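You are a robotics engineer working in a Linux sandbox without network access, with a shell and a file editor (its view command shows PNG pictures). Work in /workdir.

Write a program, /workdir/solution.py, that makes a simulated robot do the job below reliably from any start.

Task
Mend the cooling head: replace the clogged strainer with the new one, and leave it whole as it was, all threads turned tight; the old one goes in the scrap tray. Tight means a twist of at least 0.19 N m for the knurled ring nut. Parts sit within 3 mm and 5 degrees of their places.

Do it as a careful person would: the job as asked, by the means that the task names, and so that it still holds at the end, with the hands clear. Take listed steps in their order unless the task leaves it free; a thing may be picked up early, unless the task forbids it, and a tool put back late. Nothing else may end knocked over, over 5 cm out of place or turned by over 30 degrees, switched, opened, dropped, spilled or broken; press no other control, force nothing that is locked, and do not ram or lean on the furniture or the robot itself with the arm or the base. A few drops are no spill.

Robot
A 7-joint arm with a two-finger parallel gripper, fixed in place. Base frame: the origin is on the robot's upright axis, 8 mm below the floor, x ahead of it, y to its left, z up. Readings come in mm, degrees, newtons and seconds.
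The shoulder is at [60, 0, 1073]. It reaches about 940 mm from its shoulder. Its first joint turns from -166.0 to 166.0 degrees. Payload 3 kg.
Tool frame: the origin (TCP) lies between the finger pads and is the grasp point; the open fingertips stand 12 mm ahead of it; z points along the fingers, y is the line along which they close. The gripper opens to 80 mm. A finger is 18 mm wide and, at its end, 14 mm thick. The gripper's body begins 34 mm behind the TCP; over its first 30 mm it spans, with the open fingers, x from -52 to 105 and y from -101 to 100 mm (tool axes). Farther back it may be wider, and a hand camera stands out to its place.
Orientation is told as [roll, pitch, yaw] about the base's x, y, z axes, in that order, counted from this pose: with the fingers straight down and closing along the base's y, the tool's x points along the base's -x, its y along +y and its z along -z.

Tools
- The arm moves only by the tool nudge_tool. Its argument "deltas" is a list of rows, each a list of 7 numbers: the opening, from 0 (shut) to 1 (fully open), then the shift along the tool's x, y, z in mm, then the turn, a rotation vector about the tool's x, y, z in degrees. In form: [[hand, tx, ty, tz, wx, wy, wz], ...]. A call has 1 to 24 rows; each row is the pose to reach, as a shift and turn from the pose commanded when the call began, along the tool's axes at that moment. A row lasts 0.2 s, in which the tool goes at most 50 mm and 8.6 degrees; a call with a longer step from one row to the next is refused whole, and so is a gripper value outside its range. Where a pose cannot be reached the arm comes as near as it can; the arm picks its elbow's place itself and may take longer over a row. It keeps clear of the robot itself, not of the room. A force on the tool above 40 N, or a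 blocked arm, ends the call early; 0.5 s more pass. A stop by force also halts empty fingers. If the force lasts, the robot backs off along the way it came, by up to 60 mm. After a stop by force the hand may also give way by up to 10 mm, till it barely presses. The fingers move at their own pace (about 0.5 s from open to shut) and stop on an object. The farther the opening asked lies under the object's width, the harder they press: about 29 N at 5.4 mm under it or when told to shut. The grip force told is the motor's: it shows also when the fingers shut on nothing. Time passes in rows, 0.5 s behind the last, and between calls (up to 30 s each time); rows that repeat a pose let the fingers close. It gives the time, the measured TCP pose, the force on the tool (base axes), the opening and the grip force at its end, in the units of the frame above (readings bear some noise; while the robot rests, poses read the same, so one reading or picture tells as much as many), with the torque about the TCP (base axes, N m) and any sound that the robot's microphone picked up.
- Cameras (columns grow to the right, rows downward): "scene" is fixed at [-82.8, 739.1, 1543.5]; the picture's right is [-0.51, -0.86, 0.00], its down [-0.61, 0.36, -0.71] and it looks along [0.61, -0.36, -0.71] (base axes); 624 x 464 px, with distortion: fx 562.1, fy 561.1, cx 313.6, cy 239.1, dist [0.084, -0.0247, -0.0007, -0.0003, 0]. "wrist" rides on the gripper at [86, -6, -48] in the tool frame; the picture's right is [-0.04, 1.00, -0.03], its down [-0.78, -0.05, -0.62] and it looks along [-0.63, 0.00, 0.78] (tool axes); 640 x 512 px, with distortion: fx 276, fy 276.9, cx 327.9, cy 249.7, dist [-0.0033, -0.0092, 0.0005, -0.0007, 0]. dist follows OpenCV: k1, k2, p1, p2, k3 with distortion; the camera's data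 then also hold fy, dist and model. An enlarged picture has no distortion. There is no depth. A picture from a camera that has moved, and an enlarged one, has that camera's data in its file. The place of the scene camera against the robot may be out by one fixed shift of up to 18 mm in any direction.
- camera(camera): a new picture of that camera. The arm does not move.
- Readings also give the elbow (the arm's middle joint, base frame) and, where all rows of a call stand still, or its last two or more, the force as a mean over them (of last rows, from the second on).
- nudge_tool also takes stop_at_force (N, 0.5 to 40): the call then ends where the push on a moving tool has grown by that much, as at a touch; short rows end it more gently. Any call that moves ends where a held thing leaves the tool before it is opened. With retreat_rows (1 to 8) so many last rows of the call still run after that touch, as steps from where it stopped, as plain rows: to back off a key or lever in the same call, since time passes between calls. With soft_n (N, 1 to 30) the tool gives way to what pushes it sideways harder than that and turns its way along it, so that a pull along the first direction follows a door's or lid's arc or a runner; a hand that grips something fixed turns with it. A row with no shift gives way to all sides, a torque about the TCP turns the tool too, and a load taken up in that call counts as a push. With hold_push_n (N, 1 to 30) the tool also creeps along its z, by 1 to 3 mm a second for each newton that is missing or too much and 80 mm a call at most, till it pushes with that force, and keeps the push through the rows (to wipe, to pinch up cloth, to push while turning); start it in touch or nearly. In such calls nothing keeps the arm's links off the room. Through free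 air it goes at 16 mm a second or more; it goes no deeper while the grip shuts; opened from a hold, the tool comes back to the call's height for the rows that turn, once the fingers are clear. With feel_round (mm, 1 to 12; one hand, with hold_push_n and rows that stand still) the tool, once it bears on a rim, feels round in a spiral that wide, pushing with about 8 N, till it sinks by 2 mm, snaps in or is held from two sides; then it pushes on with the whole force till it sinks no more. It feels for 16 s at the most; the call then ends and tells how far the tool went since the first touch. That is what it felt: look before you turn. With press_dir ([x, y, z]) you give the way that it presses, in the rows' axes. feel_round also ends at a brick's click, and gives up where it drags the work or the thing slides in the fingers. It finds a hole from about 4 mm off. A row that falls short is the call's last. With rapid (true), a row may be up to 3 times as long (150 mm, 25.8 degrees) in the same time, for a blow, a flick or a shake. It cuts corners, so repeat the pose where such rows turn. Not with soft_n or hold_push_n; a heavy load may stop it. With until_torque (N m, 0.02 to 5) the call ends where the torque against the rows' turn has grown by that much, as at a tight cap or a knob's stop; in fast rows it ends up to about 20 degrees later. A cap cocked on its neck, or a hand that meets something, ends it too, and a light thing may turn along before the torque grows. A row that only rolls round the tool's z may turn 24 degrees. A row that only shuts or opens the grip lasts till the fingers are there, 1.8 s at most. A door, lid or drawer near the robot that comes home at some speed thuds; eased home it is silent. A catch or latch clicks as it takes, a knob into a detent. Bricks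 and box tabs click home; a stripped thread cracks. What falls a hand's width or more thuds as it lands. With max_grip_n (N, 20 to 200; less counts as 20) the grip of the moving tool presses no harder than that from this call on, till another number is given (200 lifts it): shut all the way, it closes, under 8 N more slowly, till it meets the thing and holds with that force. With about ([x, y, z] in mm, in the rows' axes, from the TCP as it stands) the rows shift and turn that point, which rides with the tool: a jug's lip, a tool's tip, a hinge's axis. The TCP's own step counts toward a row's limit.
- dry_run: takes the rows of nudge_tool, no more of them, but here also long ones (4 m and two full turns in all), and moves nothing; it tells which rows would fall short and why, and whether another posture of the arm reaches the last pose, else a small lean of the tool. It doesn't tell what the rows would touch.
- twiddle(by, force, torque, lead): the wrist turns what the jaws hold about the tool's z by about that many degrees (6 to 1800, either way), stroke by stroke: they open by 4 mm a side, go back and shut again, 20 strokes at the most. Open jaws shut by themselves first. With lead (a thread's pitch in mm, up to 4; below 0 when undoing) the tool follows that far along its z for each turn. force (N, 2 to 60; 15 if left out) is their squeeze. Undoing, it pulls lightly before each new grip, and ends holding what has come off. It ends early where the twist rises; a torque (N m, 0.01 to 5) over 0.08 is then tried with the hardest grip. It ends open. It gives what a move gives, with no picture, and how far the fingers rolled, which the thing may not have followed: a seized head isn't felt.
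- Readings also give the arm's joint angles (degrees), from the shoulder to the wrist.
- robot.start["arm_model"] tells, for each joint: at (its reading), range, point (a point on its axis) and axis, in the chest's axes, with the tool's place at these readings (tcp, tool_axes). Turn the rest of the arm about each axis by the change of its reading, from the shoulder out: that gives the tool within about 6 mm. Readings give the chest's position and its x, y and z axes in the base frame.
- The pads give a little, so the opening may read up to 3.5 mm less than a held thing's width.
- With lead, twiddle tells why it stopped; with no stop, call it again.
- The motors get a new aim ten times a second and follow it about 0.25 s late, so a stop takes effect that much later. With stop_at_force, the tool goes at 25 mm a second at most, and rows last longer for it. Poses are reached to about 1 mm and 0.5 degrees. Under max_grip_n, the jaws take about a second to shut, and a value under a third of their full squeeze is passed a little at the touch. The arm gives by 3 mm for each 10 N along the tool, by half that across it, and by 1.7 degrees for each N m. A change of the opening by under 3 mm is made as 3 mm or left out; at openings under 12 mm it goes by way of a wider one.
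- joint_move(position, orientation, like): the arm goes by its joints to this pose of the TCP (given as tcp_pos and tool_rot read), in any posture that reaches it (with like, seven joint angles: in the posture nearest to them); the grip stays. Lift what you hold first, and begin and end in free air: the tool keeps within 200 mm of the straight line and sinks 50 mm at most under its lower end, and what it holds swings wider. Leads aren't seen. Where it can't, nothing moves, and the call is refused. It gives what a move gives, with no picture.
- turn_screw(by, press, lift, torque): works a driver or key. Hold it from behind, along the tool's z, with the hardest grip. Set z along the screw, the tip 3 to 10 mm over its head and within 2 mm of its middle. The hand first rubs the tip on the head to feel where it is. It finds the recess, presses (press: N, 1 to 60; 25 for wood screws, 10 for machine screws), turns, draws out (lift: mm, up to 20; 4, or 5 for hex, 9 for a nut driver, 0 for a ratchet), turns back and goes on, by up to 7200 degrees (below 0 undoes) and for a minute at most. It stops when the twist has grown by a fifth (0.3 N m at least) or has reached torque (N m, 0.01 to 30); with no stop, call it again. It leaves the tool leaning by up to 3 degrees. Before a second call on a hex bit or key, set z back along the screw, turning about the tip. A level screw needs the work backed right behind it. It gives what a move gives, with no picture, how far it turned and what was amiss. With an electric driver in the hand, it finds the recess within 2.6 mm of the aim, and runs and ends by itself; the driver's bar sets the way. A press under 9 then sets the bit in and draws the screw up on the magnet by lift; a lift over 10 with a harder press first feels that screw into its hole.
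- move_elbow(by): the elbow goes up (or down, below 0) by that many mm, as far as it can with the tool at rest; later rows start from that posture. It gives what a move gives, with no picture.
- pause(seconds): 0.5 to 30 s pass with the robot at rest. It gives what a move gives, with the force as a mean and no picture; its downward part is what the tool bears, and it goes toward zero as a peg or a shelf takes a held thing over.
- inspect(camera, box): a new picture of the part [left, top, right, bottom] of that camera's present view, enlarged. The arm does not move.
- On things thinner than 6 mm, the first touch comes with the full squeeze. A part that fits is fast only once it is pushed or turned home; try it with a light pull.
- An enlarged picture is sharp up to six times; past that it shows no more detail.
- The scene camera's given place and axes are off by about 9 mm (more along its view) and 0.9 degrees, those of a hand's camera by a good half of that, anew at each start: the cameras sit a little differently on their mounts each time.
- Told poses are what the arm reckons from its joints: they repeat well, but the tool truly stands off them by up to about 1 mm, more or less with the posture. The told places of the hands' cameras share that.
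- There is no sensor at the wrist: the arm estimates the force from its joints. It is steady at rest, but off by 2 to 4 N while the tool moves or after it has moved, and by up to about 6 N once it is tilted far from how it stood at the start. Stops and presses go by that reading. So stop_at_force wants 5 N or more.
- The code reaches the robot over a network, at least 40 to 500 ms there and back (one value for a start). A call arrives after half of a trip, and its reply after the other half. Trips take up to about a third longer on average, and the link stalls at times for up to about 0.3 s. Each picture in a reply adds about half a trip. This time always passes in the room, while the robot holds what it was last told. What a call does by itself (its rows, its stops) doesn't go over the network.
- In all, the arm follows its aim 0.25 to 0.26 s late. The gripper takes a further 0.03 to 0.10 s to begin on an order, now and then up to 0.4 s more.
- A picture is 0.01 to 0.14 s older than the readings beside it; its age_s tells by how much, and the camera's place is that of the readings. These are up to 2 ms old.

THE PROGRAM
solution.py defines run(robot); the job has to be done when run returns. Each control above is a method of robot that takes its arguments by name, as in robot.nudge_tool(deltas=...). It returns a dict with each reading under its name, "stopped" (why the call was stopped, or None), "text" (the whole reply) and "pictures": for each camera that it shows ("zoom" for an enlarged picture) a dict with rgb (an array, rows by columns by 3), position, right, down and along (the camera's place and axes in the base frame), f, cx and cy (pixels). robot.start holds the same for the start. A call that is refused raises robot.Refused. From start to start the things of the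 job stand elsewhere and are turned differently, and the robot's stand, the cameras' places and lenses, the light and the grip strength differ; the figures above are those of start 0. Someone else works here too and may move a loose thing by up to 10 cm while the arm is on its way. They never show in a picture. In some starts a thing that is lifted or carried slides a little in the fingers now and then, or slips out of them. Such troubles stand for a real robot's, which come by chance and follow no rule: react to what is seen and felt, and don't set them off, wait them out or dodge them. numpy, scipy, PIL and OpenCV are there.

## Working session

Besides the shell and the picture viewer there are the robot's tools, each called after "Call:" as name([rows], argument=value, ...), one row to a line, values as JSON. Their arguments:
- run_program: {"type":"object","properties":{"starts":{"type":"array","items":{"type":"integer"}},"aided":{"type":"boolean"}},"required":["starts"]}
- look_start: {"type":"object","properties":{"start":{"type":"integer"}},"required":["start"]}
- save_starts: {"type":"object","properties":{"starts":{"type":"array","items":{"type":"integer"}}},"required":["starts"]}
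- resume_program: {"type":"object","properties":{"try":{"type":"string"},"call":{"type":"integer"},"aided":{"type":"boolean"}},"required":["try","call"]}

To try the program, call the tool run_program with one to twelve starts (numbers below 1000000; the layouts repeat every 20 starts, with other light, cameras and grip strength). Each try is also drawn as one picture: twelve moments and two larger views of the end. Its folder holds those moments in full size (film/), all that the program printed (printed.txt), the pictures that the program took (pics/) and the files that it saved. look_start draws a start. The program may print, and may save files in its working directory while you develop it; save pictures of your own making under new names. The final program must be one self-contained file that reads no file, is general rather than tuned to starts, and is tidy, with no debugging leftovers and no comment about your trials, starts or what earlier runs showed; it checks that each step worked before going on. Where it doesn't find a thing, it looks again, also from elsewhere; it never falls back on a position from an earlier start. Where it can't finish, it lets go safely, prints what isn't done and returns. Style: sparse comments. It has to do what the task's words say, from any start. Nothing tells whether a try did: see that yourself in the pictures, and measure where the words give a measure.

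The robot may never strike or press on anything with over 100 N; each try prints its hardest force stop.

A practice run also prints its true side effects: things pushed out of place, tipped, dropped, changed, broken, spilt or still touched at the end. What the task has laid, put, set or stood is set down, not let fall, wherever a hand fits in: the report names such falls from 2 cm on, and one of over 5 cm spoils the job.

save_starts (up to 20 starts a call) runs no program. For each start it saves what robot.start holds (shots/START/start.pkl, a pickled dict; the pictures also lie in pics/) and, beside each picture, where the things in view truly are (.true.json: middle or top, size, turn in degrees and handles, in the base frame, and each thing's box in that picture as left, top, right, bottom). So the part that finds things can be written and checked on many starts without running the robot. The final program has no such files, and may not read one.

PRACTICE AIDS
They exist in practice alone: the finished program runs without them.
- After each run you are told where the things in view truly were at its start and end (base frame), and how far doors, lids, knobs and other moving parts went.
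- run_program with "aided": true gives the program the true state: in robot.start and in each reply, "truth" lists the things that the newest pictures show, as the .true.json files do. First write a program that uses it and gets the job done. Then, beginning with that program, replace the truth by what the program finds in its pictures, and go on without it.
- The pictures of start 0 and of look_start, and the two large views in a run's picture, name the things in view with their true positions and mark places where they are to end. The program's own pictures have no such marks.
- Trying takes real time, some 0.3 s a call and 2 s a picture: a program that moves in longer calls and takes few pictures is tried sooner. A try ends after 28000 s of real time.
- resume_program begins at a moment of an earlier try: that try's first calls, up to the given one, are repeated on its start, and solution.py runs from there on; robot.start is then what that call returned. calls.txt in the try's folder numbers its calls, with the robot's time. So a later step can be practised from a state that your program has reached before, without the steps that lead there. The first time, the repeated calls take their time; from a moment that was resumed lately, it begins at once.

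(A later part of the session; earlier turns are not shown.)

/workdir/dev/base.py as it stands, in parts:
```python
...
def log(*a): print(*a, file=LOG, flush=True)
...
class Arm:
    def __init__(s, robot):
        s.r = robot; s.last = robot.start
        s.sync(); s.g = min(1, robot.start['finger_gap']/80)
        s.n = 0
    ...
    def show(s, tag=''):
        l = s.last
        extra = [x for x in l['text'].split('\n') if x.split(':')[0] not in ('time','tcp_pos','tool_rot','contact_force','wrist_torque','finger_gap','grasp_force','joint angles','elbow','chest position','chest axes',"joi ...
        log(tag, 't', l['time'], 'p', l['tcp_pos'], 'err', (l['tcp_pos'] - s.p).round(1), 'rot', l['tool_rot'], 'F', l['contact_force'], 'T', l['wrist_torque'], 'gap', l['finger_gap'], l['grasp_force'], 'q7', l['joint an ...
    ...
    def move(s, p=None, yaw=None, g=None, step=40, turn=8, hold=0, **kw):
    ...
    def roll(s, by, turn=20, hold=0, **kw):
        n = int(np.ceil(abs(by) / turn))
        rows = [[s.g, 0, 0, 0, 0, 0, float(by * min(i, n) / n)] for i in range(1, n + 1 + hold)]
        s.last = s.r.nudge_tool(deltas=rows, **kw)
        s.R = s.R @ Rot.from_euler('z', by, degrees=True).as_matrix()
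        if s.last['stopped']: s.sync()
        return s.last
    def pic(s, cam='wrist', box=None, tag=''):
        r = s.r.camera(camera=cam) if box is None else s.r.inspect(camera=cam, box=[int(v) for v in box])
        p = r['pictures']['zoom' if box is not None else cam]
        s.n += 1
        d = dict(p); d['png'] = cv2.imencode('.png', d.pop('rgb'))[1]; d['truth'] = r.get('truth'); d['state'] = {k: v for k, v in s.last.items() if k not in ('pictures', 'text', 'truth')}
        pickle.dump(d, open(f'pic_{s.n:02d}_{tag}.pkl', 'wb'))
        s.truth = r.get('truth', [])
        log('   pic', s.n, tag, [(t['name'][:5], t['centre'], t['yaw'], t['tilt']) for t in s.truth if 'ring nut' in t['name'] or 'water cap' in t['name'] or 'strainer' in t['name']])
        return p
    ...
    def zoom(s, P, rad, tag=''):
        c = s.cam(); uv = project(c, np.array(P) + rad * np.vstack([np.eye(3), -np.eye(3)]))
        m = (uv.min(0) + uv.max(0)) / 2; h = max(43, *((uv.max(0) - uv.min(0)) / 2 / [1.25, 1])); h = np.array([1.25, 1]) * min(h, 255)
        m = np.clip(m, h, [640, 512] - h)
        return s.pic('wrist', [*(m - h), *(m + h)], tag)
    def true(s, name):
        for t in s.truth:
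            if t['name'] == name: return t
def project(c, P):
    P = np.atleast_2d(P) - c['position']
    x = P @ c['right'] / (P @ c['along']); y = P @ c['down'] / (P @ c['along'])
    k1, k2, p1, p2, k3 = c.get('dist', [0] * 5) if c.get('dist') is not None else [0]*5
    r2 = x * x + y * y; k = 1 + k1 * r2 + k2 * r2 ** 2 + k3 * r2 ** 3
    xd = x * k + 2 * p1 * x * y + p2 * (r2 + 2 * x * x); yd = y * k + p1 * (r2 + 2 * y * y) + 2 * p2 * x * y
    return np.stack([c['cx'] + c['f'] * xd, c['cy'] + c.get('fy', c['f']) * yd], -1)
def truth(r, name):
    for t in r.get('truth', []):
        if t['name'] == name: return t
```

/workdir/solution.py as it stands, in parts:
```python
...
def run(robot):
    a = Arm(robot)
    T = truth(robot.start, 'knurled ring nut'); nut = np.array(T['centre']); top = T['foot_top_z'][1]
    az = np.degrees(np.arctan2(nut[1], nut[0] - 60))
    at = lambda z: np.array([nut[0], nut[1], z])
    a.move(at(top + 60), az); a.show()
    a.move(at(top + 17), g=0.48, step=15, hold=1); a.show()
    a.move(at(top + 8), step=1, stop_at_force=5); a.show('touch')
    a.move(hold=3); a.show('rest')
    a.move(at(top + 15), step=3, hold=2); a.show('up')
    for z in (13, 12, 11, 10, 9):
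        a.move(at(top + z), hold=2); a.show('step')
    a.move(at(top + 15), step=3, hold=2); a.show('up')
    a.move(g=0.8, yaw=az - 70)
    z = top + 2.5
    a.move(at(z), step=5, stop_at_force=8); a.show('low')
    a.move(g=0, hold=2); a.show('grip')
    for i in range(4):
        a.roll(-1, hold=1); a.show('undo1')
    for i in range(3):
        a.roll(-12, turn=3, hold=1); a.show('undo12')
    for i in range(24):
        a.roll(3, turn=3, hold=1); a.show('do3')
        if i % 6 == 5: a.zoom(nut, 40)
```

```bash
cd /workdir && cat dev/base.py > solution.py; cat >> solution.py <<'EOF'
def run(robot):
    a = Arm(robot)
    try: job(robot, a)
    except Abort:
        print('aborted'); a.pic(tag='abort'); a.pic('scene', tag='abort')
def job(robot, a):
    T = truth(robot.start, 'knurled ring nut'); nut = np.array(T['centre']); top = T['foot_top_z'][1]
    S = truth(robot.start, 'new strainer'); table = S['foot_top_z'][0]; st = np.array(S['centre'])
    tray = np.array(truth(robot.start, 'scrap tray')['top']); neck = truth(robot.start, 'water cap')['foot_top_z'][0]
    az = np.degrees(np.arctan2(nut[1], nut[0] - 60)); yaw = T['yaw'] + 90
    ex = np.array([np.cos(np.radians(T['yaw'])), np.sin(np.radians(T['yaw'])), 0]); ey = np.cross([0, 0, 1], ex)
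    def at(z, p=nut): return np.array([p[0], p[1], z])
    sc = robot.start['pictures']['scene']; u, v = project(sc, nut)[0]
    a.pic('scene', [u - 52, v - 39, u + 52, v + 39], 'scenez')
    a.move(at(table + 310, nut + 90 * ex - 110 * ey), yaw); a.pic(tag='over')
    log(a.truth)
    a.zoom(nut, 60, 'overz')
    for dy, h in ((0, 110), (150, 62), (75, 62), (0, 62), (-75, 62)):
        a.move(at(top + h), az + dy); a.zoom(at(top + 8), 34, 'cal')
        if h > 100: a.pic(tag='head')
    a.pic(tag='open')
    z = top + 3
    for i in range(9):
        a.move(g=0.8); a.move(at(z), az - 75, step=15, hold=1)
        a.move(g=0, hold=2)
        if i == 0: a.zoom(at(top), 34, 'nutgrip')
        a.roll(120); a.roll(120); a.show('undone')
        z += 0.67
        if i >= 3:
            a.move(at(z + 4), step=2, hold=2); a.show('pull')
            if a.last['tcp_pos'][2] > z + 3: break
            a.move(at(z))
        a.move(g=0.8, hold=1); a.roll(-120, turn=24); a.roll(-120, turn=24)
    def held(name, tag):
        a.zoom(a.p + [0, 0, -6], 30, tag); a.show(tag)
        if a.last['finger_gap'] < 10: raise Abort
        return np.array(a.true(name)['centre']) - a.last['tcp_pos']
    a.move(at(top + 66), step=10); a.move(yaw=yaw); held('knurled ring nut', 'nuthand')
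    a.pic(tag='look'); st = np.array((a.true('new strainer') or S)['centre'])
    spots = []
    for x, y in [(150, 30), (80, -105), (150, -45), (0, -105), (150, -110), (-80, -105), (-160, -105)]:
        p = nut + x * ex + y * ey
        if np.linalg.norm((p - st)[:2]) > 70 and np.linalg.norm((p - tray)[:2]) > 115 and all(np.linalg.norm(p - q) > 100 for q in spots): spots.append(p)
    def put(p, zt, name, tag, g):
        a.move(at(a.p[2], p)); a.move(at(zt + 12, p)); held(name, tag + 'hand')
        a.move(at(zt - 6, p), step=1.5, stop_at_force=5); a.move(g=g, hold=1)
        a.move(at(zt + 60, p)); a.zoom(at(table + 15, p), 36, tag + 'table')
        a.move(at(top + 66, p))
    put(spots[0], table + 18, 'knurled ring nut', 'nut', 0.8)
    a.move(at(top + 66)); a.zoom(at(neck + 15), 36, 'capon')
    a.move(at(neck + 19), g=0.6, step=15); a.move(g=0, hold=2); held('water cap', 'capgrip')
    a.move(at(neck + 60), step=10); held('water cap', 'caphand')
    put(spots[1], table + 19, 'water cap', 'cap', 0.6)
    a.move(at(neck + 60)); a.zoom(at(neck + 3), 30, 'oldon')
    a.move(at(neck + 16), g=0.5, step=15); a.move(g=0, hold=2); held('clogged strainer', 'oldgrip')
    a.move(at(neck + 19), step=1, hold=1); a.show('pull')
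    a.move(at(neck + 60), step=10); held('clogged strainer', 'oldhand')
    a.move(at(neck + 60, tray)); a.pic(tag='tray'); tray = np.array(a.true('scrap tray')['top'])
    put(tray, tray[2] + 28, 'clogged strainer', 'old', 0.45)
    a.move(at(neck + 60)); a.move(at(neck + 35)); a.zoom(at(neck - 3), 28, 'neck'); a.move(yaw=yaw + 90); a.zoom(at(neck - 3), 28, 'neck')
    a.move(at(table + 260, nut + 90 * ex - 110 * ey), yaw, g=1); a.pic(tag='over'); a.pic('scene', tag='scene')
    def take(name, zt, g, tag):
        a.pic('scene', tag='scene'); t = a.true(name)
        p = np.array(t['centre']) if t else st
        for k in range(3):
            d = p - nut; x, y = d @ ex, d @ ey
            yw = yaw + (90 if abs(y) < 85 and x < 135 else 0)
            a.move(at(max(a.p[2], neck + 70), p), yw, g=g); a.move(at(zt + 60, p)); a.zoom(at(table + 15, p), 36, tag + 'table')
            if not a.true(name): a.pic()
            if not a.true(name): a.pic('scene')
            q = np.array(a.true(name)['centre'])
            if np.linalg.norm(q - p) < 2: break
            p = q; log('MOVED'); a.move(at(neck + 70, a.p))
        a.move(at(zt, p), step=15, stop_at_force=10); a.move(g=0, hold=2); held(name, tag + 'grip')
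        return p
    p = take('new strainer', table + 28, 0.5, 'new')
    a.move(at(neck + 45, p)); a.move(at(neck + 45), yaw); a.move(at(neck + 35)); d = held('new strainer', 'newhand')
    if np.hypot(*d[:2]) < 1.5: d *= 0
    a.move(at(neck + 32, nut - d), hold=1); a.move(at(neck + 10, nut - d), step=1.5, stop_at_force=5); held('new strainer', 'newin')
    a.move(g=0.5, hold=1); a.move(at(neck + 60)); a.zoom(at(neck + 3), 30, 'newon')
    p = take('water cap', table + 19, 0.6, 'cap')
    a.move(at(neck + 55, p)); a.move(at(neck + 55), yaw); a.move(at(neck + 45)); d = held('water cap', 'caphand')
    if np.hypot(*d[:2]) < 1.5: d *= 0
    a.move(at(neck + 41, nut - d), hold=1); a.move(at(neck + 12, nut - d), step=1.5, stop_at_force=5); held('water cap', 'capin')
    a.move(g=0.6, hold=1); a.move(at(top + 66)); a.zoom(at(neck + 15), 36, 'capon')
    p = take('knurled ring nut', table + 18, 0.85, 'nut')
    a.move(at(top + 66, p)); a.move(at(top + 66), az + 165); d = held('knurled ring nut', 'nuthand')
    if np.hypot(*d[:2]) < 1.5: d *= 0
    a.move(at(top + 45, nut - d), hold=1); a.move(at(top, nut - d), step=2, stop_at_force=5); held('knurled ring nut', 'nutin')
    z = a.p[2] - 2
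    for i in range(8):
        if i: a.move(g=0.8, hold=1); a.roll(-120, turn=24); a.roll(-120, turn=24)
        a.move(at(max(z, top + 3)), az + 165, hold=1); a.move(g=0, hold=2); a.show('grip')
        a.roll(120, turn=10, until_torque=0.4); a.show('do')
        if a.last['stopped']: break
        a.roll(120, turn=10, until_torque=0.4); a.show('do')
        if a.last['stopped']: break
        a.zoom(at(top), 34, 'nutgrip')
        z -= 0.67
    for i in range(3):
        a.last = robot.pause(seconds=0.5); a.show('pause')
    a.move(g=0.85, hold=1); a.move(at(top + 62)); a.zoom(at(top + 8), 34, 'end')
EOF
cp solution.py dev/aided1.py
```

```text
(no output)
```

Call:
run_program(starts=[0,12], aided=true)

```text
start 0: the program ran to its end; ended at 32 s after 25 calls; force stops 0; side effects: the hand isn't clear of ts nut; picture: runs/008_start0/film.png
truly, at the start (base frame, mm): new strainer middle [743.0, 298.0, 743.0], turned 171.0 degrees; water cap middle [651.0, 318.0, 821.0], turned -57.0 degrees; knurled ring nut middle [651.0, 318.0, 801.0], turned -57.0 degrees; scrap tray top [685.0, 175.0, 732.0], turned -121.0 degrees
truly, at the end (base frame, mm): new strainer middle [743.0, 298.0, 743.0], turned 171.0 degrees; water cap middle [651.0, 318.0, 821.0], turned -57.0 degrees; knurled ring nut middle [651.0, 318.0, 801.0], turned -57.0 degrees; scrap tray top [685.0, 175.0, 732.0], turned -121.0 degrees; scrap tray middle [685.0, 175.0, 741.0], turned -121.0 degrees; brown mailer tuck flap middle [821.0, 394.0, 729.0], turned to -0.0 degrees (shut 90.0, open 0.0); brown mailer right lid wing middle [808.0, 516.0, 729.0], turned to 0.0 degrees (shut 90.0, open 0.0); brown mailer lid middle [876.0, 451.0, 729.0], turned to -0.0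 degrees (shut 90.0, open 0.0); brown mailer left lid wing middle [944.0, 385.0, 729.0], turned to 0.0 degrees (shut 90.0, open 0.0); brown mailer back wall middle [934.0, 510.0, 729.0], turned to -0.0 degrees (shut 90.0, open 0.0); brown mailer left back ear middle [1010.0, 439.0, 729.0], turned to 0.0 degrees (shut 90.0, open 0.0); leaflet middle [1001.0, 92.0, 861.0], turned 123.0 degrees; leaflet middle [597.0, 738.0, 861.0], turned -57.0 degrees; brown mailer middle [993.0, 571.0, 729.0], turned 136.0 degrees
truly, parts that move: brown mailer tuck flap turns from 90 (shut) to 0 (open) degrees: -0 at the start, -0 to -0 on the way, -0 at the end; brown mailer right lid wing turns from 90 (shut) to 0 (open) degrees: 0 at the start, 0 to 0 on the way, 0 at the end; brown mailer lid turns from 90 (shut) to 0 (open) degrees: -0 at the start, -0 to -0 on the way, -0 at the end; brown mailer left lid wing turns from 90 (shut) to 0 (open) degrees: 0 at the start, 0 to 0 on the way, 0 at the end; brown mailer right back ear turns from 90 (shut) to 0 (open) degrees: 0 at the start, 0 to 0 on the way, 0 at the end; brown mailer back wall turns from 90 (shut) to 0 (open) degrees: -0 at the start, -0 to -0 on the way, -0 at the end; brown mailer left back ear turns from 90 (shut) to 0 (open) degrees: 0 at the start, 0 to 0 on the way, 0 at the end; brown mailer right outer wall turns from 90 (shut) to 0 (open) degrees: -0 at the start, -0 to -0 on the way, -0 at the end
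aborted

start 12: the program ran to its end; ended at 33 s after 25 calls; force stops 0; side effects: the hand isn't clear of ts nut; picture: runs/008_start12/film.png
truly, at the start (base frame, mm): new strainer middle [620.0, -363.0, 736.0], turned 93.0 degrees; water cap middle [617.0, -216.0, 819.0], turned -99.0 degrees; knurled ring nut middle [617.0, -216.0, 799.0], turned -99.0 degrees; scrap tray top [502.0, -412.0, 724.0], turned -19.0 degrees
truly, at the end (base frame, mm): new strainer middle [620.0, -363.0, 736.0], turned 93.0 degrees; water cap middle [617.0, -216.0, 819.0], turned -99.0 degrees; knurled ring nut middle [617.0, -216.0, 799.0], turned -99.0 degrees; scrap tray top [502.0, -412.0, 724.0], turned -19.0 degrees; brown mailer tuck flap middle [738.0, -259.0, 721.0], turned to -0.0 degrees (shut 90.0, open 0.0); brown mailer lid middle [816.0, -268.0, 721.0], turned to -0.0 degrees (shut 90.0, open 0.0); brown mailer right lid wing middle [827.0, -174.0, 721.0], turned to 0.0 degrees (shut 90.0, open 0.0); scrap tray middle [502.0, -412.0, 733.0], turned -19.0 degrees; brown mailer left lid wing middle [805.0, -361.0, 721.0], turned to 0.0 degrees (shut 90.0, open 0.0); brown mailer back wall middle [899.0, -277.0, 721.0], turned to -0.0 degrees (shut 90.0, open 0.0); brown mailer left back ear middle [888.0, -380.0, 721.0], turned to 0.0 degrees (shut 90.0, open 0.0); brown mailer middle [983.0, -287.0, 721.0], turned 84.0 degrees; leaflet middle [854.0, 103.0, 852.0], turned -100.0 degrees; brown mailer left outer wall middle [970.0, -400.0, 721.0], turned to -0.0 degrees (shut 90.0, open 0.0); leaflet middle [730.0, -612.0, 852.0], turned 81.0 degrees; brown mailer left wall top middle [966.0, -433.0, 721.0], turned to 0.0 degrees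 (shut 90.0, open 0.0)
truly, parts that move: brown mailer tuck flap turns from 90 (shut) to 0 (open) degrees: -0 at the start, -0 to -0 on the way, -0 at the end; brown mailer left lid wing turns from 90 (shut) to 0 (open) degrees: 0 at the start, 0 to 0 on the way, 0 at the end; brown mailer lid turns from 90 (shut) to 0 (open) degrees: -0 at the start, -0 to -0 on the way, -0 at the end; brown mailer right lid wing turns from 90 (shut) to 0 (open) degrees: 0 at the start, 0 to 0 on the way, 0 at the end; brown mailer back wall turns from 90 (shut) to 0 (open) degrees: -0 at the start, -0 to -0 on the way, -0 at the end; brown mailer right back ear turns from 90 (shut) to 0 (open) degrees: 0 at the start, 0 to 0 on the way, 0 at the end; brown mailer left back ear turns from 90 (shut) to 0 (open) degrees: 0 at the start, 0 to 0 on the way, 0 at the end; brown mailer right outer wall turns from 90 (shut) to 0 (open) degrees: -0 at the start, -0 to -0 on the way, -0 at the end
aborted
```

```bash
cd /workdir; ls runs; grep -v "^\[{" runs/007_start0/log.txt | grep -v "pic.*\(cal\|over\|scene\|table\)" | sed 's/, /,/g; s/\.0,/,/g; s/\.0\]/]/g' | cut -c1-230
```

```text
002_start6
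003_start6
004_start6
005_start6
006_start6
008_start0
008_start12grep: runs/007_start0/log.txt: No such file or directory
```

```bash
cd /workdir && cat > dev/lg <<'EOF'
#!/bin/bash
grep -v "^\[{" $1/log.txt | grep -v "pic.*\(cal\|over\|scene\|table\)" | sed 's/, /,/g; s/\.0,/,/g; s/\.0\]/]/g' | cut -c1-${2:-230}
EOF
chmod +x dev/lg; dev/lg runs/008_start0; dev/lg runs/008_start12; tail -8 runs/008_start0/calls.txt
```

```text
   pic 5 head [('new s',[743,298,743],171,0),('water',[651,318,821],-57,0),('knurl',[651,318,801],-57,0)]
   pic 10 open [('new s',[743,298,743],171,0),('water',[651,318,821],-57,0),('knurl',[651,318,801],-57,0)]
   pic 11 nutgrip [('new s',[743,298,743],171,0),('water',[651,318,821],-57,0),('knurl',[651,318,801],-57,0)]
undone t 29.7 p [648.7,315.2,812.4] err [-2.3 -2.8  0.4] rot [-0.3,-0.4,-128.2] F [-8.2,-8.2,1.1] T [0,0.4,-0.31] gap 46.4 26.8 q7 119.5 ['out of reach,approached as far as the arm can: row 1 (row 1: joint 7 at its end (1 is at th
STOP t 31.6 p [648.7,315.5,812.5] err [-2.3 -2.5  0.5] rot [-0.3,-0.4,-128.2] F [0.8,0.4,-0.2] T [-0.01,0.16,0.02] gap 63.5 0.1 q7 119.5 ['mean force: [0.77,0.16,-0.26]']
   pic 12 abort [('new s',[743,298,743],171,0),('water',[651,318,821],-57,0),('knurl',[651,318,801],-57,0)]
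   pic 13 abort [('new s',[743,298,743],171,0),('water',[651,318,821],-57,0),('knurl',[651,318,801],-57,0)]
   pic 5 head [('new s',[620,-363,736],93,0),('water',[617,-216,819],-99,0),('knurl',[617,-216,799],-99,0)]
   pic 10 open [('new s',[620,-363,736],93,0),('water',[617,-216,819],-99,0),('knurl',[617,-216,799],-99,0)]
   pic 11 nutgrip [('new s',[620,-363,736],93,0),('water',[617,-216,819],-99,0),('knurl',[617,-216,799],-99,0)]
undone t 29.8 p [613.2,-216.8,809.7] err [-3.8 -0.8 -0.3] rot [-0.5,-0.4,176.9] F [-15.3,-2,0.4] T [0.46,-0.09,0.01] gap 50.8 33.6 q7 118.7 ['out of reach,approached as far as the arm can: row 1 (row 1: joint 7 at its end (1 is at
STOP t 31.5 p [613.1,-216.8,809.7] err [-3.9 -0.8 -0.3] rot [-0.6,-0.4,176.9] F [-2.4,-1.8,-0.2] T [0.17,-0.16,-0.21] gap 63.9 0.0 q7 118.7 ['mean force: [-2.64,-1.83,-0.3]']
   pic 12 abort [('new s',[620,-363,736],93,0),('water',[617,-216,819],-99,0),('knurl',[617,-216,799],-99,0)]
   pic 13 abort [('new s',[620,-363,736],93,0),('water',[617,-216,819],-99,0),('knurl',[617,-216,799],-99,0)]
18 24.1 s nudge_tool
19 25.7 s nudge_tool
20 25.9 s inspect
21 28.8 s nudge_tool
22 29.7 s nudge_tool
23 31.6 s nudge_tool
24 31.8 s camera
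25 32.1 s camera
```

```bash
cd /workdir && sed -i "s/a.roll(120); a.roll(120); a.show('undone')/a.roll(-120); a.roll(-120); a.show('undone')/; s/^        a.move(g=0.8, hold=1); a.roll(-120, turn=24); a.roll(-120, turn=24)/        a.move(g=0.8, hold=1); a.roll(120, turn=24); a.roll(120, turn=24)/" solution.py; cp solution.py dev/aided1.py
```

```text
(no output)
```

Call:
run_program(starts=[0], aided=true)

```text
start 0: the program ran to its end; ended at 317 s after 222 calls; force stops 0; side effects: none; picture: runs/009_start0/film.png
truly, at the start (base frame, mm): new strainer middle [743.0, 298.0, 743.0], turned 171.0 degrees; water cap middle [651.0, 318.0, 821.0], turned -57.0 degrees; knurled ring nut middle [651.0, 318.0, 801.0], turned -57.0 degrees; scrap tray top [685.0, 175.0, 732.0], turned -121.0 degrees
truly, at the end (base frame, mm): water cap middle [651.0, 318.0, 821.0], turned 29.0 degrees; knurled ring nut middle [651.0, 318.0, 805.0], turned -72.0 degrees; clogged strainer middle [685.0, 174.0, 747.0], turned -57.0 degrees; scrap tray top [685.0, 175.0, 732.0], turned -121.0 degrees; scrap tray middle [685.0, 175.0, 741.0], turned -121.0 degrees; brown mailer tuck flap middle [821.0, 394.0, 729.0], turned to -0.0 degrees (shut 90.0, open 0.0); brown mailer right lid wing middle [808.0, 516.0, 729.0], turned to 0.0 degrees (shut 90.0, open 0.0); brown mailer lid middle [876.0, 451.0, 729.0], turned to -0.0 degrees (shut 90.0, open 0.0); brown mailer left lid wing middle [944.0, 385.0, 729.0], turned to 0.0 degrees (shut 90.0, open 0.0); brown mailer back wall middle [934.0, 510.0, 729.0], turned to -0.0 degrees (shut 90.0, open 0.0); brown mailer left back ear middle [1010.0, 439.0, 729.0], turned to 0.0 degrees (shut 90.0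, open 0.0); leaflet middle [597.0, 738.0, 861.0], turned -57.0 degrees; leaflet middle [1001.0, 92.0, 861.0], turned 123.0 degrees; brown mailer middle [993.0, 571.0, 729.0], turned 136.0 degrees
truly, parts that move: brown mailer tuck flap turns from 90 (shut) to 0 (open) degrees: -0 at the start, -0 to -0 on the way, -0 at the end; brown mailer right lid wing turns from 90 (shut) to 0 (open) degrees: 0 at the start, 0 to 0 on the way, 0 at the end; brown mailer lid turns from 90 (shut) to 0 (open) degrees: -0 at the start, -0 to -0 on the way, -0 at the end; brown mailer left lid wing turns from 90 (shut) to 0 (open) degrees: 0 at the start, 0 to 0 on the way, 0 at the end; brown mailer right back ear turns from 90 (shut) to 0 (open) degrees: 0 at the start, 0 to 0 on the way, 0 at the end; brown mailer back wall turns from 90 (shut) to 0 (open) degrees: -0 at the start, -0 to -0 on the way, -0 at the end; brown mailer left back ear turns from 90 (shut) to 0 (open) degrees: 0 at the start, 0 to 0 on the way, 0 at the end; brown mailer right outer wall turns from 90 (shut) to 0 (open) degrees: -0 at the start, -0 to -0 on the way, -0 at the end
```

```bash
cd /workdir; dev/lg $(ls -d runs/* | tail -1)
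```

```text
   pic 5 head [('new s',[743,298,743],171,0),('water',[651,318,821],-57,0),('knurl',[651,318,801],-57,0)]
   pic 10 open [('new s',[743,298,743],171,0),('water',[651,318,821],-57,0),('knurl',[651,318,801],-57,0)]
   pic 11 nutgrip [('new s',[743,298,743],171,0),('water',[651,318,821],-57,0),('knurl',[651,318,801],-57,0)]
undone t 30.0 p [650.9,317.7,812.9] err [-0.1 -0.3  0.9] rot [-0.1,0.2,-166.6] F [-3.2,-1.5,2.6] T [-0.09,0.15,-0.12] gap 46.1 27.6 q7 -142.4 []
undone t 42.8 p [650.1,317.9,813.8] err [-0.9 -0.1  1.1] rot [0,0.1,-166.6] F [-3.6,-1.9,1.9] T [-0.03,0.07,-0.15] gap 46.1 28.8 q7 -142.8 []
undone t 55.3 p [650.5,317.8,814.6] err [-0.5 -0.2  1.3] rot [0,0.2,-166.7] F [-2.6,-1.6,2.2] T [-0.21,0.13,-0.19] gap 46.1 28.9 q7 -143.0 []
undone t 67.9 p [650.7,318.1,814.5] err [-0.3  0.1  0.5] rot [0.1,-0.1,-166.3] F [-2.2,-1.6,-0.7] T [-0.02,0.06,-0.03] gap 46.1 29.5 q7 -143.7 []
pull t 69.6 p [650.8,318.2,818.9] err [-0.2  0.2  0.2] rot [0.1,-0.1,-166.6] F [-0.3,1.6,-1.2] T [-0.14,0.01,-0.07] gap 46.1 29.0 q7 -143.5 ['mean force: [-0.36,1.57,-1.27]']
   pic 12 nuthand [('new s',[743,298,743],171,0),('water',[651,318,821],-57,0),('knurl',[651,319,865],18,0)]
nuthand t 76.4 p [651.3,319,874.8] err [ 0.3  1.  -0.2] rot [0.2,-0.1,33.3] F [-0.2,-0.5,-0.2] T [-0.02,-0.04,-0.04] gap 46.1 28.8 q7 0.6 []
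   pic 13 look [('new s',[743,298,743],171,0),('water',[651,318,821],-57,0),('knurl',[651,319,865],18,0)]
   pic 14 nuthand [('new s',[743,298,743],171,0),('water',[651,318,821],-57,0),('knurl',[563,261,748],18,0)]
nuthand t 79.9 p [563.5,262.1,757.9] err [ 0.6  1.3 -0.1] rot [0.2,-0.1,32.9] F [0.3,0.5,0.4] T [-0.06,0.05,0.03] gap 46.1 28.7 q7 3.3 []
STOP t 83.0 p [563,261,745.1] err [0.1 0.2 5.1] rot [0.2,-0.1,32.9] F [0.3,0.1,0.6] T [-0.07,0.01,0.07] gap 46.1 28.7 q7 3.5 ["stopped in row 10: the force on the tool changed by as much as was asked; the commanded pose now lies o
   pic 16 capon [('new s',[743,298,743],171,0),('water',[651,318,821],-57,0),('knurl',[563,261,735],18,0)]
   pic 17 capgrip [('new s',[743,298,743],171,0),('water',[650,318,821],-57,0),('knurl',[563,261,735],18,0)]
capgrip t 91.4 p [650.7,318.7,817.8] err [-0.3  0.7 -0.2] rot [-0.1,0.1,32.9] F [-0.5,-0.7,-1] T [0.18,0,-0.11] gap 29.9 29.3 q7 1.9 ['mean force: [-0.31,-0.5,-0.55]']
   pic 18 caphand [('new s',[743,298,743],171,0),('water',[650,318,861],-57,0),('knurl',[563,261,735],18,0),('clogg',[651,318,802],-57,0)]
caphand t 93.5 p [650.5,318.9,858.2] err [-0.5  0.9 -0.8] rot [-0.1,0.2,32.9] F [-0.4,0.1,-1.3] T [-0.06,-0.02,-0.12] gap 29.9 28.6 q7 1.4 []
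   pic 19 caphand [('new s',[743,298,743],171,0),('water',[475,394,761],-57,0),('knurl',[563,261,735],18,0)]
caphand t 96.9 p [475.7,395.4,758.8] err [-0.1  0.4 -0.2] rot [0,0,32.9] F [0.8,0.2,-0.6] T [0.05,0.05,0.04] gap 29.9 29.1 q7 21.2 []
STOP t 100.1 p [476,395.3,746.6] err [0.2 0.3 5.6] rot [-0.1,0.1,32.9] F [1,0.1,1.2] T [-0.06,0.07,0] gap 29.9 28.9 q7 21.5 ["stopped in row 11: the force on the tool changed by as much as was asked; the commanded pose now lies on
   pic 21 oldon [('new s',[743,298,743],171,0),('water',[475,395,749],-57,0),('knurl',[563,261,735],18,0),('clogg',[651,318,802],-57,0)]
   pic 22 oldgrip [('new s',[743,298,743],171,0),('water',[475,395,749],-57,0),('knurl',[563,261,735],18,0),('clogg',[651,317,802],-57,0)]
oldgrip t 108.6 p [650.9,317.8,815.2] err [-0.1 -0.2  0.2] rot [-0.1,0.1,32.9] F [0.7,-0.3,1.1] T [-0.08,0.07,0.04] gap 21.2 28.8 q7 1.7 ['mean force: [0.71,-0.31,1.11]']
pull t 110.5 p [650.6,317.7,818.4] err [-0.4 -0.3  0.4] rot [-0.1,0.1,32.9] F [0.8,-0.7,-0.4] T [-0.07,0.06,0.03] gap 21.2 28.7 q7 1.7 []
   pic 23 oldhand [('new s',[743,298,743],171,0),('water',[475,395,749],-57,0),('knurl',[563,261,735],18,0),('clogg',[650,317,846],-57,0)]
oldhand t 112.2 p [650.3,317.7,859] err [-0.7 -0.3  0. ] rot [-0.1,0.2,32.9] F [0.6,0,-0.4] T [-0.01,0.09,-0.17] gap 21.2 29.3 q7 1.1 []
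   pic 24 tray [('new s',[743,298,743],171,0),('water',[475,395,749],-57,0),('knurl',[563,261,735],18,0),('clogg',[685,175,847],-57,0)]
   pic 25 oldhand [('new s',[743,298,743],171,0),('water',[475,395,749],-57,0),('knurl',[563,261,735],18,0),('clogg',[685,175,759],-57,0)]
oldhand t 116.6 p [685.3,175.4,772.6] err [0.3 0.4 0.6] rot [-0.1,0.1,32.9] F [1.3,0.1,-0.5] T [-0.01,0.22,-0.08] gap 21.2 29.2 q7 -11.2 []
STOP t 119.8 p [685.1,174.8,759.4] err [ 0.1 -0.2  5.4] rot [-0.1,0.1,32.9] F [0.4,0.1,0.7] T [0.02,0.09,-0.01] gap 21.2 29.3 q7 -11.1 ["stopped in row 11: the force on the tool changed by as much as was asked; the commanded pose 
   pic 27 neck [('new s',[743,298,743],171,0),('water',[475,395,749],-57,0),('knurl',[563,261,735],18,0),('clogg',[685,174,747],-57,0)]
   pic 28 neck [('new s',[743,298,743],171,0),('water',[475,395,749],-57,0),('knurl',[563,261,735],18,0),('clogg',[685,174,747],-57,0)]
MOVED
MOVED
   pic 35 newgrip [('new s',[734,390,743],170,0),('water',[475,395,749],-57,0),('knurl',[563,261,735],18,0),('clogg',[685,174,747],-57,0)]
newgrip t 153.1 p [733.1,389.3,756.4] err [-0.9  0.3  0.4] rot [0.1,-0.1,33.1] F [0.1,-0.5,-0.2] T [-0.03,0.09,-0.09] gap 20.6 28.6 q7 0.3 ['mean force: [0.1,-0.51,-0.19]']
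   pic 36 newhand [('new s',[651,319,820],170,0),('water',[475,395,749],-57,0),('knurl',[563,261,735],18,0),('clogg',[685,174,747],-57,0)]
newhand t 157.2 p [650.2,318.6,833.9] err [-0.8  0.6 -0.1] rot [0.1,-0.1,33.1] F [-0.1,0.6,-0.8] T [-0.13,0.03,0.01] gap 20.6 29.1 q7 1.4 []
STOP t 160.7 p [649.8,318.3,825.9] err [-1.2  0.3 16.9] rot [0.1,0,33.1] F [-0.7,0.2,-0.1] T [0.05,0,-0.02] gap 20.6 29.3 q7 1.5 ["stopped in row 7: the force on the tool changed by as much as was asked; the commanded pose now lie
   pic 37 newin [('new s',[651,318,812],170,0),('water',[475,395,749],-57,0),('knurl',[563,261,735],18,0),('clogg',[685,174,747],-57,0)]
newin t 160.7 p [649.8,318.3,825.9] err [0. 0. 0.] rot [0.1,0,33.1] F [-0.7,0.2,-0.1] T [0.05,0,-0.02] gap 20.6 29.3 q7 1.5 ["stopped in row 7: the force on the tool changed by as much as was asked; the commanded pose now lies on 
   pic 38 newon [('new s',[649,315,807],171,14),('water',[475,395,749],-57,0),('knurl',[563,261,735],18,0),('clogg',[685,174,747],-57,0)]
   pic 41 capgrip [('new s',[649,315,807],171,14),('water',[475,394,749],-57,0),('knurl',[563,261,735],18,0),('clogg',[685,174,747],-57,0)]
capgrip t 171.6 p [476.2,395.2,746] err [ 1.2  0.2 -1. ] rot [0.1,0,33.1] F [1.6,0.4,0.2] T [-0.1,0.2,-0.09] gap 29.9 29.2 q7 21.2 ['mean force: [1.52,0.3,0.12]']
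   pic 42 caphand [('new s',[649,315,807],171,14),('water',[651,317,847],-57,0),('knurl',[563,261,735],18,0),('clogg',[685,174,747],-57,0)]
caphand t 175.9 p [651.9,317.8,843.8] err [ 0.9 -0.2 -0.2] rot [0.1,0,33.1] F [0.5,0,-1.8] T [0,0.12,-0.07] gap 29.9 28.9 q7 1.1 []
STOP t 178.9 p [651.5,318.1,837.9] err [ 0.5  0.1 26.9] rot [0.1,0,33.1] F [0.7,-0.2,-1.2] T [-0.01,0.14,-0.12] gap 29.9 28.6 q7 1.2 ["stopped in row 4: the force on the tool changed by as much as was asked; the commanded pose now
   pic 43 capin [('new s',[650,318,802],178,0),('water',[651,317,841],-57,0),('knurl',[563,261,735],18,0),('clogg',[685,174,747],-57,0)]
capin t 178.9 p [651.5,318.1,837.9] err [0. 0. 0.] rot [0.1,0,33.1] F [0.7,-0.2,-1.2] T [-0.01,0.14,-0.12] gap 29.9 28.6 q7 1.2 ["stopped in row 4: the force on the tool changed by as much as was asked; the commanded pose now lies
   pic 44 capon [('new s',[650,318,802],-177,0),('water',[649,318,821],-87,0),('knurl',[563,261,735],18,0),('clogg',[685,174,747],-57,0)]
   pic 47 nutgrip [('new s',[650,318,802],-177,0),('water',[649,318,821],-87,0),('knurl',[563,260,735],18,0),('clogg',[685,174,747],-57,0)]
nutgrip t 189.4 p [563.6,260.8,745.9] err [ 0.6 -0.2 -0.1] rot [-0.4,-0.1,33.1] F [0.4,0.5,0.6] T [-0.05,0.02,0.08] gap 46.1 28.9 q7 3.8 ['mean force: [0.43,0.53,0.62]']
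   pic 48 nuthand [('new s',[650,318,802],-177,0),('water',[649,318,821],-87,0),('knurl',[652,317,865],178,1),('clogg',[685,174,747],-57,0)]
nuthand t 196.3 p [650.9,317.6,875.3] err [-0.1 -0.4  0.3] rot [0.3,0.2,-166.7] F [0.2,-0.9,0.1] T [0.09,0.07,-0.02] gap 46.1 28.6 q7 -146.3 []
STOP t 200.6 p [651.1,318,838.8] err [ 0.1  0.  29.8] rot [0.3,0.2,-166.9] F [0.9,0.1,0.8] T [-0.08,0.14,0.03] gap 46.1 29.1 q7 -145.0 ["stopped in row 11: the force on the tool changed by as much as was asked; the commanded pose 
   pic 49 nutin [('new s',[650,318,802],-177,0),('water',[649,318,821],-87,0),('knurl',[651,318,828],178,1),('clogg',[685,174,747],-57,0)]
nutin t 200.6 p [651.1,318,838.8] err [0. 0. 0.] rot [0.3,0.2,-166.9] F [0.9,0.1,0.8] T [-0.08,0.14,0.03] gap 46.1 29.1 q7 -145.0 ["stopped in row 11: the force on the tool changed by as much as was asked; the commanded pose now l
grip t 203.4 p [651.3,318.1,838.6] err [0.3 0.1 1.8] rot [-0.2,-0.2,-166.9] F [0.5,-0.1,3.4] T [-0.11,0.2,0.05] gap 46.1 28.6 q7 -145.5 ['mean force: [0.49,-0.09,3.45]']
do t 206.5 p [650.6,317.8,836.4] err [-0.4 -0.2 -0.4] rot [0.2,-0.2,73.7] F [0.5,1.3,-0.1] T [-0.09,0.05,-0.05] gap 46.1 29.5 q7 -37.7 []
do t 209.8 p [651,317.3,836.7] err [ 0.  -0.7 -0.1] rot [-0.1,0.2,-46.4] F [0.8,0.2,-0.9] T [0.03,0.03,-0.07] gap 46.1 29.0 q7 70.1 []
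   pic 50 nutgrip [('new s',[650,318,802],-177,0),('water',[651,318,821],-90,0),('knurl',[651,318,826],-62,1),('clogg',[685,174,747],-57,0)]
grip t 217.2 p [650.9,318.2,835.6] err [-0.1  0.2 -0.5] rot [-0.3,-0.1,-166.7] F [2,0.2,-0.2] T [0,0.21,-0.14] gap 28.4 28.9 q7 -145.3 ['mean force: [1.99,0.21,-0.18]']
do t 221.4 p [651.1,317.6,835.8] err [ 0.1 -0.4 -0.3] rot [0,-0.3,73.4] F [0.6,1,0.2] T [-0.07,-0.01,-0.11] gap 28.4 29.1 q7 -37.1 []
do t 224.5 p [650.9,317.6,835.5] err [-0.1 -0.4 -0.6] rot [0.1,0.3,-46.9] F [0.2,0.2,-0.1] T [0.01,0.02,-0.1] gap 28.4 28.6 q7 70.7 []
   pic 51 nutgrip [('new s',[650,318,802],-177,0),('water',[651,317,821],30,0),('knurl',[651,318,805],-62,0),('clogg',[685,174,747],-57,0)]
grip t 232.2 p [650.7,318.1,834.6] err [-0.3  0.1 -0.9] rot [0.1,-0.1,-166.7] F [0.3,-0.6,0.6] T [-0.04,0.02,-0.13] gap 28.4 29.0 q7 -144.9 ['mean force: [0.28,-0.49,0.65]']
do t 235.7 p [651.3,317.4,834.7] err [ 0.3 -0.6 -0.8] rot [0.2,0,73.5] F [0.6,-0.2,0] T [0.09,0.15,-0.07] gap 28.4 28.6 q7 -37.0 []
do t 238.8 p [651,317.9,835.4] err [ 0.  -0.1 -0.1] rot [0.2,0.1,-46.7] F [-0.1,0.3,0.8] T [-0.03,-0.13,0.01] gap 28.4 29.4 q7 70.7 []
   pic 52 nutgrip [('new s',[651,318,802],-178,0),('water',[651,318,821],149,1),('knurl',[651,318,805],-64,0),('clogg',[685,174,747],-57,0)]
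grip t 246.6 p [651.2,318,834.4] err [ 0.2  0.  -0.4] rot [-0.2,0,-166.6] F [0.4,1.4,-0.1] T [-0.2,0.07,-0.08] gap 28.4 29.1 q7 -145.0 ['mean force: [0.34,1.4,-0.11]']
do t 249.7 p [651.2,317.5,834.5] err [ 0.2 -0.5 -0.3] rot [0.3,0.1,73.3] F [0.1,0.6,0.3] T [-0.19,0.11,0.07] gap 28.4 28.8 q7 -36.7 []
do t 252.8 p [650.9,317.7,834.5] err [-0.1 -0.3 -0.3] rot [0,0.3,-47] F [-0.3,1.1,-0.9] T [-0.09,-0.07,-0.08] gap 28.4 28.9 q7 71.0 []
   pic 53 nutgrip [('new s',[651,318,802],-178,0),('water',[651,318,821],-91,0),('knurl',[651,318,805],-65,0),('clogg',[685,174,747],-57,0)]
grip t 260.7 p [651.1,318.2,833.6] err [ 0.1  0.2 -0.5] rot [-0.1,0.1,-166.6] F [-0.2,0.2,-0.5] T [-0.02,0.06,-0.11] gap 28.4 29.1 q7 -144.8 ['mean force: [-0.23,0.14,-0.43]']
do t 263.8 p [651.1,317.9,833.5] err [ 0.1 -0.1 -0.6] rot [0.2,-0.3,73.4] F [0.5,0.1,-0.1] T [-0.18,0.08,-0.07] gap 28.4 29.0 q7 -36.7 []
do t 267.0 p [651.2,317.8,833.4] err [ 0.2 -0.2 -0.7] rot [0.3,0.2,-46.6] F [0.5,1.7,-0.4] T [-0.12,0.05,-0.08] gap 28.4 29.5 q7 70.7 []
   pic 54 nutgrip [('new s',[651,318,802],-178,0),('water',[651,318,821],29,0),('knurl',[651,318,805],-67,0),('clogg',[685,174,747],-57,0)]
grip t 275.1 p [650.9,318.1,833.4] err [-0.1  0.1 -0.1] rot [0,0.1,-166.4] F [0.5,0,0.3] T [-0.07,0.11,-0.16] gap 28.4 28.6 q7 -144.8 ['mean force: [0.47,-0.08,0.24]']
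do t 278.2 p [650.8,317.9,833.3] err [-0.2 -0.1 -0.2] rot [0,0.1,73.2] F [1.9,1.4,-0.5] T [-0.17,0.22,0] gap 28.4 29.2 q7 -36.2 []
do t 281.3 p [651,317.8,833] err [ 0.  -0.2 -0.5] rot [0.2,0.2,-46.8] F [0.9,0.1,-0.7] T [-0.08,0.2,-0.04] gap 28.7 28.7 q7 70.9 []
   pic 55 nutgrip [('new s',[651,318,802],-178,0),('water',[651,318,821],149,0),('knurl',[651,318,805],-69,0),('clogg',[685,174,747],-57,0)]
grip t 289.3 p [651,317.7,832.1] err [ 0.  -0.3 -0.7] rot [0.1,0,-166.4] F [0.2,0.5,0.1] T [-0.12,0.1,-0.02] gap 28.7 28.5 q7 -144.8 ['mean force: [0.1,0.52,-0.11]']
do t 292.4 p [651,317.8,832.3] err [ 0.  -0.2 -0.5] rot [0,-0.1,73.4] F [0.5,0.2,-0.1] T [0.02,0.22,-0.08] gap 28.7 28.9 q7 -36.4 []
do t 295.7 p [651,317.7,832] err [ 0.  -0.3 -0.8] rot [0.1,0.2,-46.6] F [0.1,0.4,0.2] T [-0.13,0.05,-0.13] gap 28.7 29.7 q7 70.8 []
   pic 56 nutgrip [('new s',[651,318,802],-178,0),('water',[651,318,821],-91,0),('knurl',[651,318,805],-70,0),('clogg',[685,174,747],-57,0)]
grip t 303.7 p [651,317.8,832.1] err [ 0.  -0.2 -0. ] rot [0.1,-0.1,-166.6] F [0.3,-0.4,0.9] T [0,-0.08,-0.05] gap 28.7 29.1 q7 -144.6 ['mean force: [0.16,-0.12,1]']
do t 306.9 p [650.9,317.9,831.7] err [-0.1 -0.1 -0.4] rot [0.1,-0.3,73.3] F [0.7,-0.1,-0.1] T [-0.09,0.11,-0.15] gap 28.7 29.2 q7 -36.4 []
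do t 310.4 p [651.1,318,831.4] err [ 0.1  0.  -0.7] rot [0.2,0.2,-46.5] F [0.4,0.4,0.7] T [0.07,0.17,-0.05] gap 28.7 29.0 q7 70.7 []
   pic 57 nutgrip [('new s',[651,318,802],-178,0),('water',[651,318,821],29,0),('knurl',[651,318,805],-72,0),('clogg',[685,174,747],-57,0)]
pause t 311.9 p [651.1,318,831.4] err [ 0.1  0.  -0.7] rot [0.3,0.2,-46.6] F [0.3,0.4,0.7] T [0.05,0.16,-0.05] gap 28.7 28.7 q7 70.7 ['mean force: [0.35,0.47,0.8]']
pause t 313.1 p [651.1,318,831.4] err [ 0.1  0.  -0.7] rot [0.3,0.2,-46.6] F [0.6,0.5,0.7] T [0.05,0.16,-0.05] gap 28.7 29.4 q7 70.7 ['mean force: [0.35,0.47,0.79]']
pause t 314.3 p [651,318,831.4] err [ 0.   0.  -0.7] rot [0.3,0.2,-46.6] F [0.1,0.5,0.8] T [0.02,0.15,-0.05] gap 28.7 28.5 q7 70.7 ['mean force: [0.3,0.48,0.77]']
   pic 58 end [('new s',[651,318,802],-178,0),('water',[651,318,821],29,0),('knurl',[651,318,805],-72,0),('clogg',[685,174,747],-57,0)]
```

```bash
cd /workdir && cat > dev/pk.py <<'EOF'
import pickle, glob, cv2, numpy as np, sys
def load(f):
    d = pickle.load(open(f, 'rb')); d['rgb'] = cv2.imdecode(d['png'], 1); d['file'] = f; return d
def get(run, n): return load(glob.glob(f'/workdir/runs/{run}/pic_{n:02d}_*.pkl')[0])
def mont(ims, cols, sc=1.0, out='/tmp/a.png', labels=None):
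    w, h = int(640 * sc), int(512 * sc); rows = (len(ims) + cols - 1) // cols
    M = np.zeros((h * rows, w * cols, 3), np.uint8)
    for i, im in enumerate(ims):
        k = min(w / im.shape[1], h / im.shape[0])
        a = cv2.resize(im, None, fx=k, fy=k, interpolation=cv2.INTER_AREA)[:h, :w]
        if a.ndim == 2: a = np.dstack([a] * 3)
        a = np.ascontiguousarray(a)
        if labels: cv2.putText(a, str(labels[i]), (3, 12), 0, 0.4, (255, 255, 0))
        M[i // cols * h:i // cols * h + a.shape[0], i % cols * w:i % cols * w + a.shape[1]] = a
    cv2.imwrite(out, M[..., ::-1])
def true(d, name):
    for t in d['truth'] or []:
        if t['name'] == name: return t
if __name__ == '__main__':
    ds = [get(sys.argv[1], int(n)) for n in sys.argv[4:]]
    mont([d['rgb'] for d in ds], int(sys.argv[2]), float(sys.argv[3]), labels=[d['file'].split('/')[-1] for d in ds])
EOF
python3 dev/pk.py 009_start0 4 0.75 12 16 18 20 21 23 27 34 36 37 42 49
```

```text
(no output)
```

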